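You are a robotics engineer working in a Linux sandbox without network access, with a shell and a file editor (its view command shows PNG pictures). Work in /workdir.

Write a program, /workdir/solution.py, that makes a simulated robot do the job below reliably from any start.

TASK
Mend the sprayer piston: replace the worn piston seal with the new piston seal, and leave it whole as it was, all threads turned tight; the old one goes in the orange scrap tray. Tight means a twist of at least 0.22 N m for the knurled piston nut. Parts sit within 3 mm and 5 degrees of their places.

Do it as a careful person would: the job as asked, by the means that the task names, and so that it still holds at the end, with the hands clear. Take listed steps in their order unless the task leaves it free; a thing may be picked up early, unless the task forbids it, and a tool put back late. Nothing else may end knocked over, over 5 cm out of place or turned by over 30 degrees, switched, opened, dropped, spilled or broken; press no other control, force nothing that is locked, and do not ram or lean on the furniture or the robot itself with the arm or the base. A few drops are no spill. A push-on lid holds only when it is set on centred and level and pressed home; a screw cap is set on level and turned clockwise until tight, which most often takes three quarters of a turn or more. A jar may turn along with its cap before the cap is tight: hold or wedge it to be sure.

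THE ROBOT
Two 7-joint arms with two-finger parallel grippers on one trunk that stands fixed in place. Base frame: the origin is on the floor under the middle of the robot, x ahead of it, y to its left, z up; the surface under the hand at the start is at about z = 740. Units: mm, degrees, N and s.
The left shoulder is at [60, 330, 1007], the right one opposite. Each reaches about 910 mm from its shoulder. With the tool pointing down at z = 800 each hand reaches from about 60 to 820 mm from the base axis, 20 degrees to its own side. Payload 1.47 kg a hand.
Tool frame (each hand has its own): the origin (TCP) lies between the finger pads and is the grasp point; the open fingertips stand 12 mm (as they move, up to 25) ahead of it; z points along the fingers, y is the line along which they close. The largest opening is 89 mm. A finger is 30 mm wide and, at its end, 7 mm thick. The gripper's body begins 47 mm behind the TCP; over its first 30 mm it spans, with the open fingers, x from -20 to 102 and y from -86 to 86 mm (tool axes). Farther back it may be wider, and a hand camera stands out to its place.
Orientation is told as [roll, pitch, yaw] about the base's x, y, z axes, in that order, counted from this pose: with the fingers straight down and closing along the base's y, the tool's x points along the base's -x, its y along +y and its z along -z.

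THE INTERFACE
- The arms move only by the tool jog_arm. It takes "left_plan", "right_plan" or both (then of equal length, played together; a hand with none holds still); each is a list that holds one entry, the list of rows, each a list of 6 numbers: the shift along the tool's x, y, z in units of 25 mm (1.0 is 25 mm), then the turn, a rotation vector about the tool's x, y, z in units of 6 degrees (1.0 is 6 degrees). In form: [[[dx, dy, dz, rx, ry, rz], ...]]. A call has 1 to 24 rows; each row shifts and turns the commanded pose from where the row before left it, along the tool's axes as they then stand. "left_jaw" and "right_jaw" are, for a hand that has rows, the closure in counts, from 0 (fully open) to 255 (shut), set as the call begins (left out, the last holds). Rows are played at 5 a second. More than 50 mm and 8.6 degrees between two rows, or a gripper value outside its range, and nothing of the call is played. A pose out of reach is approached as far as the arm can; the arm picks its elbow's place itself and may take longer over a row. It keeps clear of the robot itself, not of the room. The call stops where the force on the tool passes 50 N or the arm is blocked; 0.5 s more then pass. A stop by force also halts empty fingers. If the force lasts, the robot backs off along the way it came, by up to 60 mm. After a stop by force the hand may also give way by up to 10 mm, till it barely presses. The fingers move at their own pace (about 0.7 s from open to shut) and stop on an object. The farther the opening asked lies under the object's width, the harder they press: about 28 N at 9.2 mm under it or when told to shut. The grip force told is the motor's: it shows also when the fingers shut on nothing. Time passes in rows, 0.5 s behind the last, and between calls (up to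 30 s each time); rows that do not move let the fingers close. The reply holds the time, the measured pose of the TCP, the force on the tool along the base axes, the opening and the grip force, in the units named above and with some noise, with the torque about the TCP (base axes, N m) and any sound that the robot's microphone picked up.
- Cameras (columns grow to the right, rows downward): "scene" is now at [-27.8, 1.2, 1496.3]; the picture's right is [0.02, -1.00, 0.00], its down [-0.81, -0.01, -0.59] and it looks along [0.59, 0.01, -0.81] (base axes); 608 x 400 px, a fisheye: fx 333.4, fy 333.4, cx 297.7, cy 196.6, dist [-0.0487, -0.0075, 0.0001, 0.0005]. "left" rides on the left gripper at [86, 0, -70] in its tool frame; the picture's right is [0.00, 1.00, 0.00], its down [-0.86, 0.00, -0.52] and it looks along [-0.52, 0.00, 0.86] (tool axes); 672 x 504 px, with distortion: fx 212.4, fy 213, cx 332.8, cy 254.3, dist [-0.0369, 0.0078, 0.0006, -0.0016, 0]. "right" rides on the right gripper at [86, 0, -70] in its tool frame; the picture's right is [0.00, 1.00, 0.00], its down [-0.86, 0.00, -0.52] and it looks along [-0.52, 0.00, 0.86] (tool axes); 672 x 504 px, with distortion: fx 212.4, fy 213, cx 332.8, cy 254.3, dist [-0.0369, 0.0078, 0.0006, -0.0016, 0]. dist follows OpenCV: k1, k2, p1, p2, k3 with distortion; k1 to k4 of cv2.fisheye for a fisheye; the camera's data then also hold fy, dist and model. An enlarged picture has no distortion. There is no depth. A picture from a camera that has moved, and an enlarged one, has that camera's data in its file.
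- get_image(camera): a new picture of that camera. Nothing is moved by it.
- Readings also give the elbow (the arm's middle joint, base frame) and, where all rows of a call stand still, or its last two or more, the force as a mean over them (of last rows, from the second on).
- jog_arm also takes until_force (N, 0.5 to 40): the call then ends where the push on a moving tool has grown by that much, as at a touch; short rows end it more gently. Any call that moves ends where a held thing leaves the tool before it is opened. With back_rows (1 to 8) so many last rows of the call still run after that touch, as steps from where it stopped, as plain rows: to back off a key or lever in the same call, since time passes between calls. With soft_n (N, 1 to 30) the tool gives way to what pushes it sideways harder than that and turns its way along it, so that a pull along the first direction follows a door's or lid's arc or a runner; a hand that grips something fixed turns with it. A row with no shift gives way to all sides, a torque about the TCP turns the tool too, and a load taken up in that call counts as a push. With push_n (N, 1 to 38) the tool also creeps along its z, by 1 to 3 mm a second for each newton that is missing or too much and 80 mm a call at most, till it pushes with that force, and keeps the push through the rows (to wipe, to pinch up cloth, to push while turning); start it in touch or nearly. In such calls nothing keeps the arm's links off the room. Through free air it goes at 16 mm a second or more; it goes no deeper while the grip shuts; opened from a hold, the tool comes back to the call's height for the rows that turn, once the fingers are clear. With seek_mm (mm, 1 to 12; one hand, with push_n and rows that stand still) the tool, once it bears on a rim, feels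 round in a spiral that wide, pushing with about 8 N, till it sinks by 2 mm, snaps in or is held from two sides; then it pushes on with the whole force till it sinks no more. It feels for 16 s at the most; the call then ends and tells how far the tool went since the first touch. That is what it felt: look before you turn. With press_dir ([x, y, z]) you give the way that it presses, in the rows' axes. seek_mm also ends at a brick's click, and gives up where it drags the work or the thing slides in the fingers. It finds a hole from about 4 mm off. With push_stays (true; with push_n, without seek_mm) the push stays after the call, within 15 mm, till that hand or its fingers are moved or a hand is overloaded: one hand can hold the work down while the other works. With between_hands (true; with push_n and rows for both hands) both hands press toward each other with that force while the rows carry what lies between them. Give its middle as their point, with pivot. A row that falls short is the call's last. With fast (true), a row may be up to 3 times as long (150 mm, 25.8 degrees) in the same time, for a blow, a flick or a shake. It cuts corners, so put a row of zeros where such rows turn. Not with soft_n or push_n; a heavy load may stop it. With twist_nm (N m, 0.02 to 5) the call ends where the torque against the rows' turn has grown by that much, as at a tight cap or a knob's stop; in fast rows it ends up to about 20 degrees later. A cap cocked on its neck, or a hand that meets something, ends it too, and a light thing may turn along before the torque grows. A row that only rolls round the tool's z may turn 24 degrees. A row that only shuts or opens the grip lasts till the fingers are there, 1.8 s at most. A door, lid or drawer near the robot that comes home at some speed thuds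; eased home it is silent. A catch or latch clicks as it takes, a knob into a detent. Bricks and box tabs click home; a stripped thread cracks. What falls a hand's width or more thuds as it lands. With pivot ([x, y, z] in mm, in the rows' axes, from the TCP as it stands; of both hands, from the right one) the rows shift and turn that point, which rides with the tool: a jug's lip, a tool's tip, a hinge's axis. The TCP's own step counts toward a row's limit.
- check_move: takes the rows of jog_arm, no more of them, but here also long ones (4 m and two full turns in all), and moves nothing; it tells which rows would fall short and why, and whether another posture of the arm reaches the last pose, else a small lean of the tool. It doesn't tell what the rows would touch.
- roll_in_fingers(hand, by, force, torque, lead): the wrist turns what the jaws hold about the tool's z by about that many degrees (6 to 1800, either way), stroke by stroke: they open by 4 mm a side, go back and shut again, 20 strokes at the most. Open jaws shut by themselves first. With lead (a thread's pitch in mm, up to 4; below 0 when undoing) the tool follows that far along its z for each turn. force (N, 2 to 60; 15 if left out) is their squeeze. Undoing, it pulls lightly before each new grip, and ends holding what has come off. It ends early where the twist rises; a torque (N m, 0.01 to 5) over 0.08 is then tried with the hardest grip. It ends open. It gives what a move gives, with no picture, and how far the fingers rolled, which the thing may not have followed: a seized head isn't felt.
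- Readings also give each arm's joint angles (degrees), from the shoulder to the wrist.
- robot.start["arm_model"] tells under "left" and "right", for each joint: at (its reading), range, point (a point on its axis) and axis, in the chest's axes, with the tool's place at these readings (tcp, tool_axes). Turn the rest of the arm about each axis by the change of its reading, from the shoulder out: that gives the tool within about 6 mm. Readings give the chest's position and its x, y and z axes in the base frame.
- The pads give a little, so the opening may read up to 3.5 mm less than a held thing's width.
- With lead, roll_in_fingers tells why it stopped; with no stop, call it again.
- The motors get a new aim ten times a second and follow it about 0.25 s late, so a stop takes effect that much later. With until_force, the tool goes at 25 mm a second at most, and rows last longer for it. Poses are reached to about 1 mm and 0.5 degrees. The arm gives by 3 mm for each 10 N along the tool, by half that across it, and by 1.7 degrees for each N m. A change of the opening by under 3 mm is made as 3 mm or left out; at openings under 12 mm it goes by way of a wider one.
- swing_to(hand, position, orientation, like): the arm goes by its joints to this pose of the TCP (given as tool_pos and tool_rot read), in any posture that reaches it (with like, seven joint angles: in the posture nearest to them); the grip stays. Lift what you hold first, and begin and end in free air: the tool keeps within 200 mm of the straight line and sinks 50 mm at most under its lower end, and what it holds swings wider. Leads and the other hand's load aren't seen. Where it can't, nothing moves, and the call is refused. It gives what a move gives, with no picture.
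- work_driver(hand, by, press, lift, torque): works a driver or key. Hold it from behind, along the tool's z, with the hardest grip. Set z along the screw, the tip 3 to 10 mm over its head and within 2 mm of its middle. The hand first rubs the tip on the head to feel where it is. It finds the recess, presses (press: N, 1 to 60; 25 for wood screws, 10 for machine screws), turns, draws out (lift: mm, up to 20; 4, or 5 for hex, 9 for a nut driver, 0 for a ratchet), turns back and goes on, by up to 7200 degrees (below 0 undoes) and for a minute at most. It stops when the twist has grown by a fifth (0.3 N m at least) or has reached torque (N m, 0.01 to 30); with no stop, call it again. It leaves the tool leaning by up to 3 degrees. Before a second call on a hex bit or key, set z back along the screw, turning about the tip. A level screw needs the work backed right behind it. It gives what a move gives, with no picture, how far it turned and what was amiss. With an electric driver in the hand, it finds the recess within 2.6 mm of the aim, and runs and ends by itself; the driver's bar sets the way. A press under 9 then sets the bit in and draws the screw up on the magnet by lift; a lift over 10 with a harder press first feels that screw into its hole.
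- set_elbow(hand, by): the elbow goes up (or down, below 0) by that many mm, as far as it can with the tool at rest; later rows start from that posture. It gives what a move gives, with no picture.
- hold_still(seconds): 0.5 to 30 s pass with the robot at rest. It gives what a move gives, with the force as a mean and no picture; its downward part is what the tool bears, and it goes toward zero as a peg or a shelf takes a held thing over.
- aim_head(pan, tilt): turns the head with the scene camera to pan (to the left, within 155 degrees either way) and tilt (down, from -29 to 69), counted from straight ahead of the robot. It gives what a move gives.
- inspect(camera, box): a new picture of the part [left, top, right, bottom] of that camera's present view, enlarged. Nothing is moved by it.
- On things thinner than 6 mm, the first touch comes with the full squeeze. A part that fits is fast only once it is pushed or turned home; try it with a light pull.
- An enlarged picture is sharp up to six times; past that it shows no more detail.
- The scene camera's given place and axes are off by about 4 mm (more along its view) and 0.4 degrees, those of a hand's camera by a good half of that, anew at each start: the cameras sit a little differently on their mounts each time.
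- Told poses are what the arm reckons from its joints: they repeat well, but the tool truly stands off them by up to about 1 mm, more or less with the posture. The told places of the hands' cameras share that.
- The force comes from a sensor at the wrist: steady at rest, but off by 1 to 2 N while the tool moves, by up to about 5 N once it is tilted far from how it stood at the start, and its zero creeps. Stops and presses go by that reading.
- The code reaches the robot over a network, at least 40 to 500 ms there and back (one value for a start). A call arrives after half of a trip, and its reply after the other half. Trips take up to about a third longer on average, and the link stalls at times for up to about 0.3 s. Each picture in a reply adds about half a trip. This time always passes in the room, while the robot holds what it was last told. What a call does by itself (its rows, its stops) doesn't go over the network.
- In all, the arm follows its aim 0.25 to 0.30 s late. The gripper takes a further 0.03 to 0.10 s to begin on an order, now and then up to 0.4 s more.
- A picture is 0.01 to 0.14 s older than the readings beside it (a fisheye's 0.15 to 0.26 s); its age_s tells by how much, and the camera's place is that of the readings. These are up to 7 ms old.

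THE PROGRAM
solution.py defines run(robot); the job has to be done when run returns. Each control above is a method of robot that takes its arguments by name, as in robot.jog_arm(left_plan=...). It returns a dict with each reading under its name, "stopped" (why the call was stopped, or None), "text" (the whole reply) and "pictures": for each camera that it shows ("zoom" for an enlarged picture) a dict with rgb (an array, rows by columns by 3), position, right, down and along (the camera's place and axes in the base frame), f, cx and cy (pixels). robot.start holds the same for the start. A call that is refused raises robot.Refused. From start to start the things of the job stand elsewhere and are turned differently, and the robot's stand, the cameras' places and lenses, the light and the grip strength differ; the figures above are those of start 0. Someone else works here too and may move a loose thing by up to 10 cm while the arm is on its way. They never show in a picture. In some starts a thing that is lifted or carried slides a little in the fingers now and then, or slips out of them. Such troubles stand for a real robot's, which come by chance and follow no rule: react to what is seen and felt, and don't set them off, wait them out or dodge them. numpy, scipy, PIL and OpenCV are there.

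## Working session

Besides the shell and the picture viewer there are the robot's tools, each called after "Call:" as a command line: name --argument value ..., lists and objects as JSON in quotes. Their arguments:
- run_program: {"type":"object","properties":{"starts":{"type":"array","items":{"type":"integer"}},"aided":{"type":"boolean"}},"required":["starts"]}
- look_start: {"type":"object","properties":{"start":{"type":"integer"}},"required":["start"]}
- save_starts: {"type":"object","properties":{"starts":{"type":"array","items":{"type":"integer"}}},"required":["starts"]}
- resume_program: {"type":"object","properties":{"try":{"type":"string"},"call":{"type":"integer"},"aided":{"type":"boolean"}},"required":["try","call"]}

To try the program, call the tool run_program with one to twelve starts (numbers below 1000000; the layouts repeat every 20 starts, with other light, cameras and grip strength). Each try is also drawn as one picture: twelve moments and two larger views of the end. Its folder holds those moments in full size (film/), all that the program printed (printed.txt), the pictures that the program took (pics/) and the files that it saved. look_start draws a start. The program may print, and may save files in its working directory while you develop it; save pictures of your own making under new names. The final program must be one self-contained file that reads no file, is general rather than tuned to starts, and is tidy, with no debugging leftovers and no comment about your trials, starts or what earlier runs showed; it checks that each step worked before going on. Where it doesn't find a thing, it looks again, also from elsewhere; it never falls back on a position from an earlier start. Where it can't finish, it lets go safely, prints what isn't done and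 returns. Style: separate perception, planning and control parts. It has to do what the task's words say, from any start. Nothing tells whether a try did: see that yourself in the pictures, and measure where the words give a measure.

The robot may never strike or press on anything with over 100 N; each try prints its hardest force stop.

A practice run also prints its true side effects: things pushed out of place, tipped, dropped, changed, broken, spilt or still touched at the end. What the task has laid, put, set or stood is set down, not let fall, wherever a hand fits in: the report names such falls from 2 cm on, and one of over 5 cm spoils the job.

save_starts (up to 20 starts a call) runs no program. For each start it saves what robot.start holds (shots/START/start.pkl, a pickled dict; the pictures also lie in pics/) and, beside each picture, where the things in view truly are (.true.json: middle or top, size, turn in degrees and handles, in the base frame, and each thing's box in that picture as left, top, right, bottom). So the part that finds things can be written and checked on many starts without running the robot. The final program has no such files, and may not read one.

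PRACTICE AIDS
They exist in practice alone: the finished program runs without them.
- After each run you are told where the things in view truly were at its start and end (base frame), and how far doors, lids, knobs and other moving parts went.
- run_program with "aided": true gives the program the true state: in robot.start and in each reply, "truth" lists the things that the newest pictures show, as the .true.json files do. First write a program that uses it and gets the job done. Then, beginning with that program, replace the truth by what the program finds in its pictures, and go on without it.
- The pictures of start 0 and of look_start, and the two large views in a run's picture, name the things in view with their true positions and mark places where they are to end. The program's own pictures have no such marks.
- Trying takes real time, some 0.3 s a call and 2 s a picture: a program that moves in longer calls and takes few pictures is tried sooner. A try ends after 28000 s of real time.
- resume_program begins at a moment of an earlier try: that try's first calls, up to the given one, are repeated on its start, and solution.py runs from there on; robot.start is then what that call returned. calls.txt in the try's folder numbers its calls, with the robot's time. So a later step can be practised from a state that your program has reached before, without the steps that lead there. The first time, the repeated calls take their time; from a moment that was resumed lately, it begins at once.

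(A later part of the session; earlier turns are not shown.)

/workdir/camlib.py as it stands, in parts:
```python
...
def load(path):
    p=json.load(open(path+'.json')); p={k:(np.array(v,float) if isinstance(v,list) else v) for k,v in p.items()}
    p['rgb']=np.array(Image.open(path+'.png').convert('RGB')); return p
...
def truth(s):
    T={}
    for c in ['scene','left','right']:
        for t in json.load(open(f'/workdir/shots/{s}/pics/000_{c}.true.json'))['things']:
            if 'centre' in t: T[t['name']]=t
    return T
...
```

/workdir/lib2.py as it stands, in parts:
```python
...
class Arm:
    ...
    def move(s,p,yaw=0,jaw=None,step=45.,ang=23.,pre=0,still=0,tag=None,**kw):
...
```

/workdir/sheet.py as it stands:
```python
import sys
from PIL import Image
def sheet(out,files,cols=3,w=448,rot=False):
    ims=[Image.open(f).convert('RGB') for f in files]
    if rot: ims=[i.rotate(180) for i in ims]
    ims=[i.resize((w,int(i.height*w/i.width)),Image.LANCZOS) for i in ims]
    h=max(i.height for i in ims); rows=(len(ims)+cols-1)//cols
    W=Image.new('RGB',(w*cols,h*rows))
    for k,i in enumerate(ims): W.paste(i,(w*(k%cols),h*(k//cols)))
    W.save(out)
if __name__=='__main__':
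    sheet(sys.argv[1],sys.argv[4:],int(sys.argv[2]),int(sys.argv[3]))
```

```bash
cd /workdir && python3 sheet.py v/a.png 3 500 runs/007_start13/pics/{005_scene,007_left,008_zoom,052_zoom,079_zoom,119_zoom,125_left,127_left,133_zoom}.png && python3 -c "
import camlib as c
for s in range(20):
    T=c.truth(s)
    print(s,T['knurled piston nut']['centre'][:2],T.get('new piston seal',{}).get('centre'),T.get('orange scrap tray',{}).get('centre'),T.get('orange scrap tray',{}).get('yaw'), [k for k in T if not any(w in k for w in ['piston','ring','gland','scrap'])])
"
```

```text
0 [490.0, 70.0] [328.0, 33.0, 747.0] [495.0, -100.0, 752.0] 176.0 []
1 [540.0, 120.0] [541.0, 2.0, 747.0] [616.0, -138.0, 752.0] 171.0 ['white sample box inner wall', 'white sample box wall top', 'white sample box right front ear', 'white sample box front wall', 'white sample box left front ear', 'yellow sample block']
2 [490.0, 70.0] [381.0, 50.0, 747.0] [438.0, -102.0, 752.0] -96.0 []
3 [540.0, 170.0] [400.0, 58.0, 747.0] [539.0, -18.0, 752.0] 1.0 []
4 [540.0, 20.0] [640.0, -1.0, 747.0] None None []
5 [440.0, 120.0] [371.0, -20.0, 747.0] [502.0, -79.0, 752.0] -172.0 ['leaflet', 'arm cover', 'white sample box inner wall', 'yellow taped hinge', 'flange cover']
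6 [640.0, 120.0] [596.0, -111.0, 747.0] [497.0, 57.0, 752.0] 50.0 []
7 [540.0, -30.0] [412.0, 7.0, 747.0] [524.0, -185.0, 752.0] 24.0 ['arm cover']
8 [540.0, 70.0] [430.0, -37.0, 747.0] [511.0, -159.0, 752.0] 89.0 ['white sample box inner wall', 'white sample box wall top', 'white sample box right front ear']
9 [640.0, 70.0] [491.0, -51.0, 747.0] [505.0, -188.0, 752.0] -6.0 []
10 [540.0, 70.0] [423.0, -63.0, 747.0] [533.0, -117.0, 752.0] 88.0 []
11 [640.0, 20.0] [502.0, 24.0, 747.0] None None []
12 [640.0, 20.0] [566.0, -20.0, 747.0] None None []
13 [540.0, 120.0] [412.0, 69.0, 747.0] [603.0, -62.0, 752.0] -119.0 ['arm cover', 'leaflet']
14 [540.0, 70.0] [586.0, -50.0, 747.0] [593.0, -163.0, 752.0] -106.0 ['white sample box inner wall', 'white sample box wall top', 'white sample box right front ear', 'white sample box front wall']
15 [590.0, 120.0] [698.0, 108.0, 747.0] [543.0, -65.0, 752.0] -79.0 ['arm cover', 'door buffer']
16 [540.0, -30.0] [444.0, -99.0, 747.0] None None ['arm cover', 'leaflet']
17 [640.0, 120.0] [550.0, 38.0, 747.0] None None []
18 [690.0, 70.0] [580.0, -201.0, 747.0] [736.0, -143.0, 752.0] -123.0 ['hinge damper', 'door buffer', 'green cupboard door', 'arm cover', 'flange cover']
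19 [490.0, 70.0] [392.0, -150.0, 747.0] [516.0, -115.0, 752.0] -141.0 []
```

View /workdir/v/a.png

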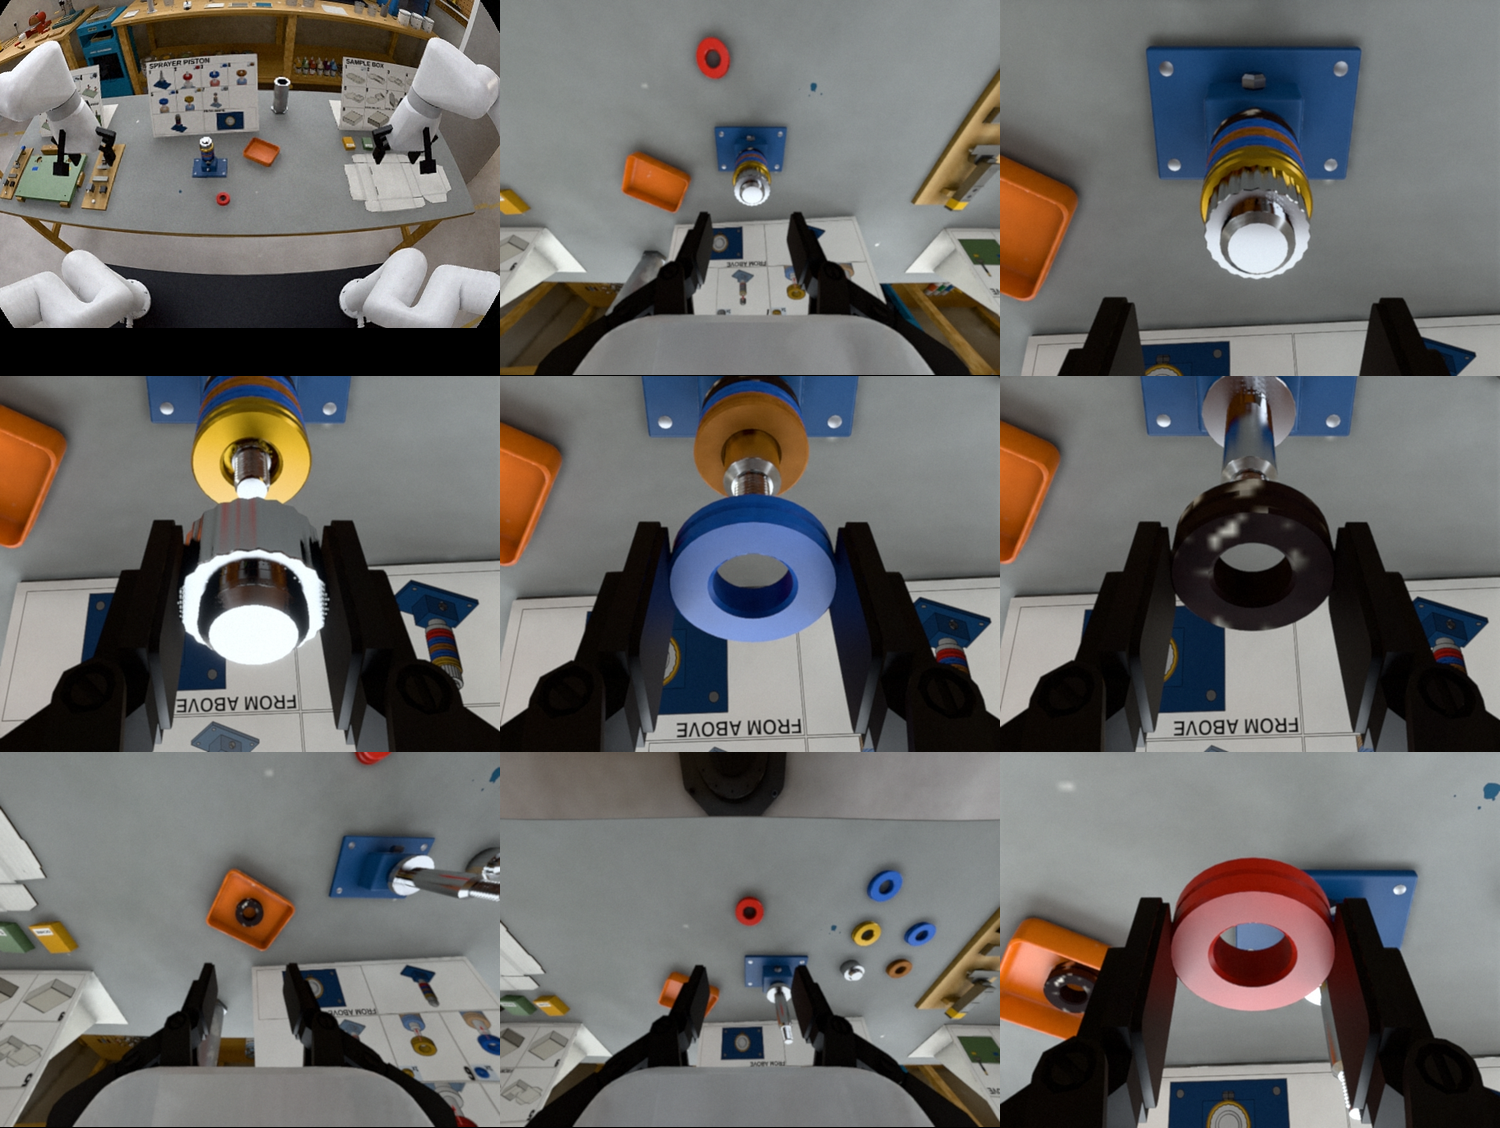

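```bash
cd /workdir && python3 -c "
from PIL import Image
import json
print(Image.open('runs/007_start13/pics/079_zoom.png').size, json.load(open('runs/007_start13/pics/079_zoom.json')))
print(json.load(open('runs/007_start13/pics/005_scene.json')))
"; sed -n '/^def run/,$p' solution.py; cat runs/008_start1/printed.txt | cut -c1-260 | head -40; ls runs/007_start13/pics/*.true.json 2>/dev/null | head -2
```

```text
(672, 506) {'position': [454.3, 120.0, 991.7], 'right': [0.0048, 1.0, -0.0004], 'down': [0.8576, -0.0039, 0.5145], 'along': [0.5145, -0.0028, -0.8576], 'f': 623.0, 'cx': 328.4, 'cy': 116.1, 'age_s': 0.048}
{'position': [-26.2, 0.1, 1498.5], 'right': [0.0003, -1.0, 0.0], 'down': [-0.7878, -0.0003, -0.6159], 'along': [0.6159, 0.0002, -0.7878], 'f': 333.4, 'cx': 297.7, 'cy': 196.6, 'fy': 333.4, 'dist': [-0.0487, -0.0075, 0.0001, 0.0005], 'model': 'fisheye', 'age_s': 0.249}
def run(robot):
    L=Arm(robot,'left'); Rr=Arm(robot,'right')
    S=np.array([t for t in robot.start['truth'] if t['name']=='knurled piston nut'][0]['centre'][:2])
    c=S; z=888.5
    def st(tag):
        r=L.last; n=[t for t in r['truth'] if 'nut' in t['name']]
        print(tag,r['time'],'yaw',r['left_tool_rot'][2],'Tz',r['left_torque'][2],'Fz',r['left_force'][2],'w',L.w,r['left_finger_force'],'nut',n and n[0]['yaw'],(r['stopped'] or '')[:60])
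    def J(tag): print(tag,L.last['time'],L.last['left_joint angles'],L.last['left_elbow'])
    Rr.move([300,-330,1100],ang=8)
    L.move([*c,950],60,jaw=100,ang=8); J('start')
    v=tuple(S)
    if v==(490,70):
        for lo,hi in [(40,260),(25,275),(10,290)]:
            for i in range(3):
                L.move([*c,950],hi); L.move([*c,950],lo); J((lo,hi))
        L.last=robot.set_elbow(hand='left',by=100); J('elbow'); L.show()
        L.move([*c,950],45)
        for i in range(3):
            for q in [(-10,150),(-170,250)]:
                L.move([*(c+q),915],45); J(q); L.move([*(c+q),790],45); J(q); L.move([*(c+q),915],45); L.move([*c,915],45); J('back')
        for p in [(495,-100,915),(560,-140,915),(560,-140,790),(616,-138,915),(616,-138,790),(580,-201,790),(700,110,790),(690,70,940),(300,-100,790),(220,200,790)]:
            rows=L.rows(p,45,1000,400)
            r=robot.check_move(left_plan=[[[float(x) for x in q] for q in rows]]); print(p,r['text'],[k for k in r if k not in('text','truth')])
        return
    L.move([*c,z],60,step=20)
    L.grip(200); st('grip')
    if v==(540,120):
        for i in range(8): L.move([*c,z],L.yaw+1,still=3); st('loosen')
    L.move([*c,z+.5],160); st('loose')
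    if v==(540,120):
        L.move([*c,z],80); st('near')
        L.move([*c,z],30,ang=3,twist_nm=0.2); st('twist')
        for i in range(22): L.move([*c,z],L.yaw-1.5,still=3); st('step')
        L.grip(105); L.move([*c,z],L.yaw+5); L.grip(200); st('regrip')
        for i in range(12): L.move([*c,z],L.yaw+1,still=3); st('loosen')
    elif v==(540,170):
        L.last=r=robot.roll_in_fingers(hand='left',by=200,force=30,lead=1.75,torque=0.4); L.show('roll'); st('roll'); L.sync()
        L.grip(200); st('regrip')
        for i in range(12): L.move([*c,z],L.yaw-1.5,still=3); st('step')
        L.grip(105); L.move([*c,z],L.yaw+5); L.grip(200); st('regrip')
        for i in range(12): L.move([*c,z],L.yaw+1,still=3); st('loosen')
    else:
        L.move([*c,z],80); st('near')
        L.move([*c,z],20,ang=4,twist_nm=0.35,jaw=255); st('twist'); L.hold(.5); st('hold')
        for i in range(3):
            L.move([*c,z],L.yaw-20,ang=1.5,twist_nm=0.35); st('twist'); L.hold(.5); st('hold')
        L.grip(105); L.grip(255); st('regrip')
        for i in range(12): L.move([*c,z],L.yaw+1,still=3); st('loosen')
start 4.5 [54.9, 13.2, -34.2, 106.1, 8.4, 63.2, -102.2] [147.0, 258.1, 1281.9]
grip 7.2 yaw 60.1 Tz -0.03 Fz 0.9 w 36.7 28.0 nut -90.0 
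loosen 8.8 yaw 60.8 Tz -0.12 Fz 1.8 w 36.7 27.7 nut -89.0 
loosen 10.3 yaw 61.7 Tz -0.11 Fz 1.1 w 36.7 28.4 nut -89.0 
loosen 11.9 yaw 62.8 Tz -0.05 Fz 0.2 w 36.7 28.0 nut -88.0 
loosen 13.4 yaw 63.7 Tz -0.06 Fz 0.0 w 36.7 27.8 nut -87.0 
loosen 15.0 yaw 64.9 Tz -0.05 Fz 0.1 w 36.7 27.8 nut -86.0 
loosen 16.6 yaw 65.8 Tz -0.05 Fz 0.1 w 36.7 27.7 nut -86.0 
loosen 18.1 yaw 66.7 Tz -0.09 Fz 0.1 w 36.7 28.1 nut -85.0 
loosen 19.7 yaw 67.9 Tz -0.05 Fz 0.3 w 36.7 27.9 nut -84.0 
loose 21.2 yaw 160.2 Tz 0.0 Fz 0.9 w 36.7 28.0 nut 9.0 
near 22.8 yaw 80.1 Tz -0.02 Fz 1.3 w 36.7 27.8 nut -72.0 
 t 25.2 (195) [539.5, 120.3, 888.0] [0.1, -0.1, 63.6] F [-0.1, 0.1, 0.8] T [0.14, 0.23, -0.12] w 36.7 27.6 stopped in row 7 (left hand): the torque grew by the amount asked; the 
twist 25.2 yaw 63.6 Tz -0.12 Fz 0.8 w 36.7 27.6 nut -88.0 stopped in row 7 (left hand): the torque grew by the amount 
step 26.9 yaw 62.7 Tz 0.14 Fz 0.2 w 36.7 27.7 nut -89.0 
step 28.5 yaw 61.4 Tz 0.09 Fz 0.9 w 36.7 28.0 nut -89.0 
step 30.0 yaw 59.6 Tz 0.15 Fz 0.3 w 36.7 28.1 nut -90.0 
step 31.6 yaw 58.2 Tz 0.15 Fz 0.3 w 36.7 28.3 nut -90.0 
step 33.2 yaw 56.9 Tz 0.12 Fz 1.2 w 36.7 27.5 nut -90.0 
step 34.7 yaw 55.2 Tz 0.1 Fz 0.2 w 36.7 28.0 nut -91.0 
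step 36.3 yaw 53.7 Tz 0.14 Fz 1.3 w 36.7 27.4 nut -91.0 
step 38.6 yaw 52.1 Tz -0.02 Fz 0.3 w 36.7 27.9 nut -91.0 
step 40.2 yaw 50.7 Tz 0.05 Fz 0.2 w 36.4 28.7 nut -91.0 
step 41.8 yaw 49.1 Tz 0.02 Fz 0.1 w 36.4 27.6 nut -91.0 
step 43.3 yaw 47.5 Tz -0.02 Fz 0.1 w 36.0 27.4 nut -91.0 
step 44.9 yaw 46.1 Tz 0.05 Fz 0.3 w 36.0 28.6 nut -91.0 
step 46.4 yaw 44.5 Tz 0.04 Fz 0.3 w 35.6 27.8 nut -91.0 
step 48.0 yaw 43.3 Tz 0.16 Fz 0.2 w 35.6 28.1 nut -92.0 
step 49.5 yaw 41.9 Tz 0.42 Fz 0.3 w 35.6 27.8 nut -92.0 
step 51.1 yaw 40.6 Tz 0.23 Fz 0.0 w 36.0 28.1 nut -94.0 
step 52.7 yaw 39.0 Tz 0.2 Fz 0.0 w 36.0 27.9 nut -95.0 
step 54.3 yaw 37.6 Tz 0.35 Fz 0.4 w 36.0 27.9 nut -96.0 
step 55.9 yaw 36.2 Tz 0.4 Fz 0.2 w 36.0 27.8 nut -97.0 
step 57.4 yaw 34.8 Tz 0.44 Fz 0.3 w 36.0 27.9 nut -98.0 
step 59.0 yaw 33.4 Tz 0.38 Fz 0.3 w 36.0 28.3 nut -98.0 
step 60.6 yaw 31.9 Tz 0.32 Fz 0.2 w 36.4 28.1 nut -99.0 
regrip 64.8 yaw 36.0 Tz 0.13 Fz 0.5 w 35.6 28.0 nut -99.0 
loosen 66.4 yaw 36.7 Tz -0.18 Fz 0.4 w 35.6 27.6 nut -99.0 
loosen 67.9 yaw 37.4 Tz -0.26 Fz 0.3 w 35.6 27.9 nut -98.0 
loosen 69.5 yaw 38.4 Tz -0.36 Fz 0.2 w 36.0 28.1 nut -98.0 
```

```bash
cd /workdir && cat lib2.py > solution.py && cat >> solution.py <<'EOF'
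import json
def run(robot):
    L=Arm(robot,'left'); Rr=Arm(robot,'right')
    Rr.move([300,-330,1100],-70,ang=8); L.move([300,330,1100],70,ang=8)
    robot.aim_head(pan=0,tilt=52)
    r=robot.get_image(camera='scene')
    tru=r['truth']+robot.start['truth']
    json.dump(tru,open('truth.json','w'))
    robot.inspect(camera='scene',box=[160,105,440,315])
    g=lambda n:np.array([t for t in tru if t['name']==n][0]['centre'][:2])
    S=g('knurled piston nut'); N=g('new piston seal'); TR=g('orange scrap tray')
    def yw(a,p):
        s=1 if a is L else -1
        return np.degrees(np.arctan2(p[1]-330*s,p[0]-60))+70*s
    c=S+[4,-3]
    L.move([*c,950],yw(L,c),jaw=85,still=1,ang=8)
    robot.get_image(camera='left')
    far=[]
    for p in (N,TR):
        if np.hypot(*(p-[60,330]))<690:
            L.move([*p,930],yw(L,p),ang=8); robot.get_image(camera='left')
        else: far.append(p)
    if far:
        L.move([300,330,1100],70,ang=8)
        for p in far:
            Rr.move([*p,930],yw(Rr,p),jaw=85,ang=8); robot.get_image(camera='right')
EOF
```

```text
(no output)
```

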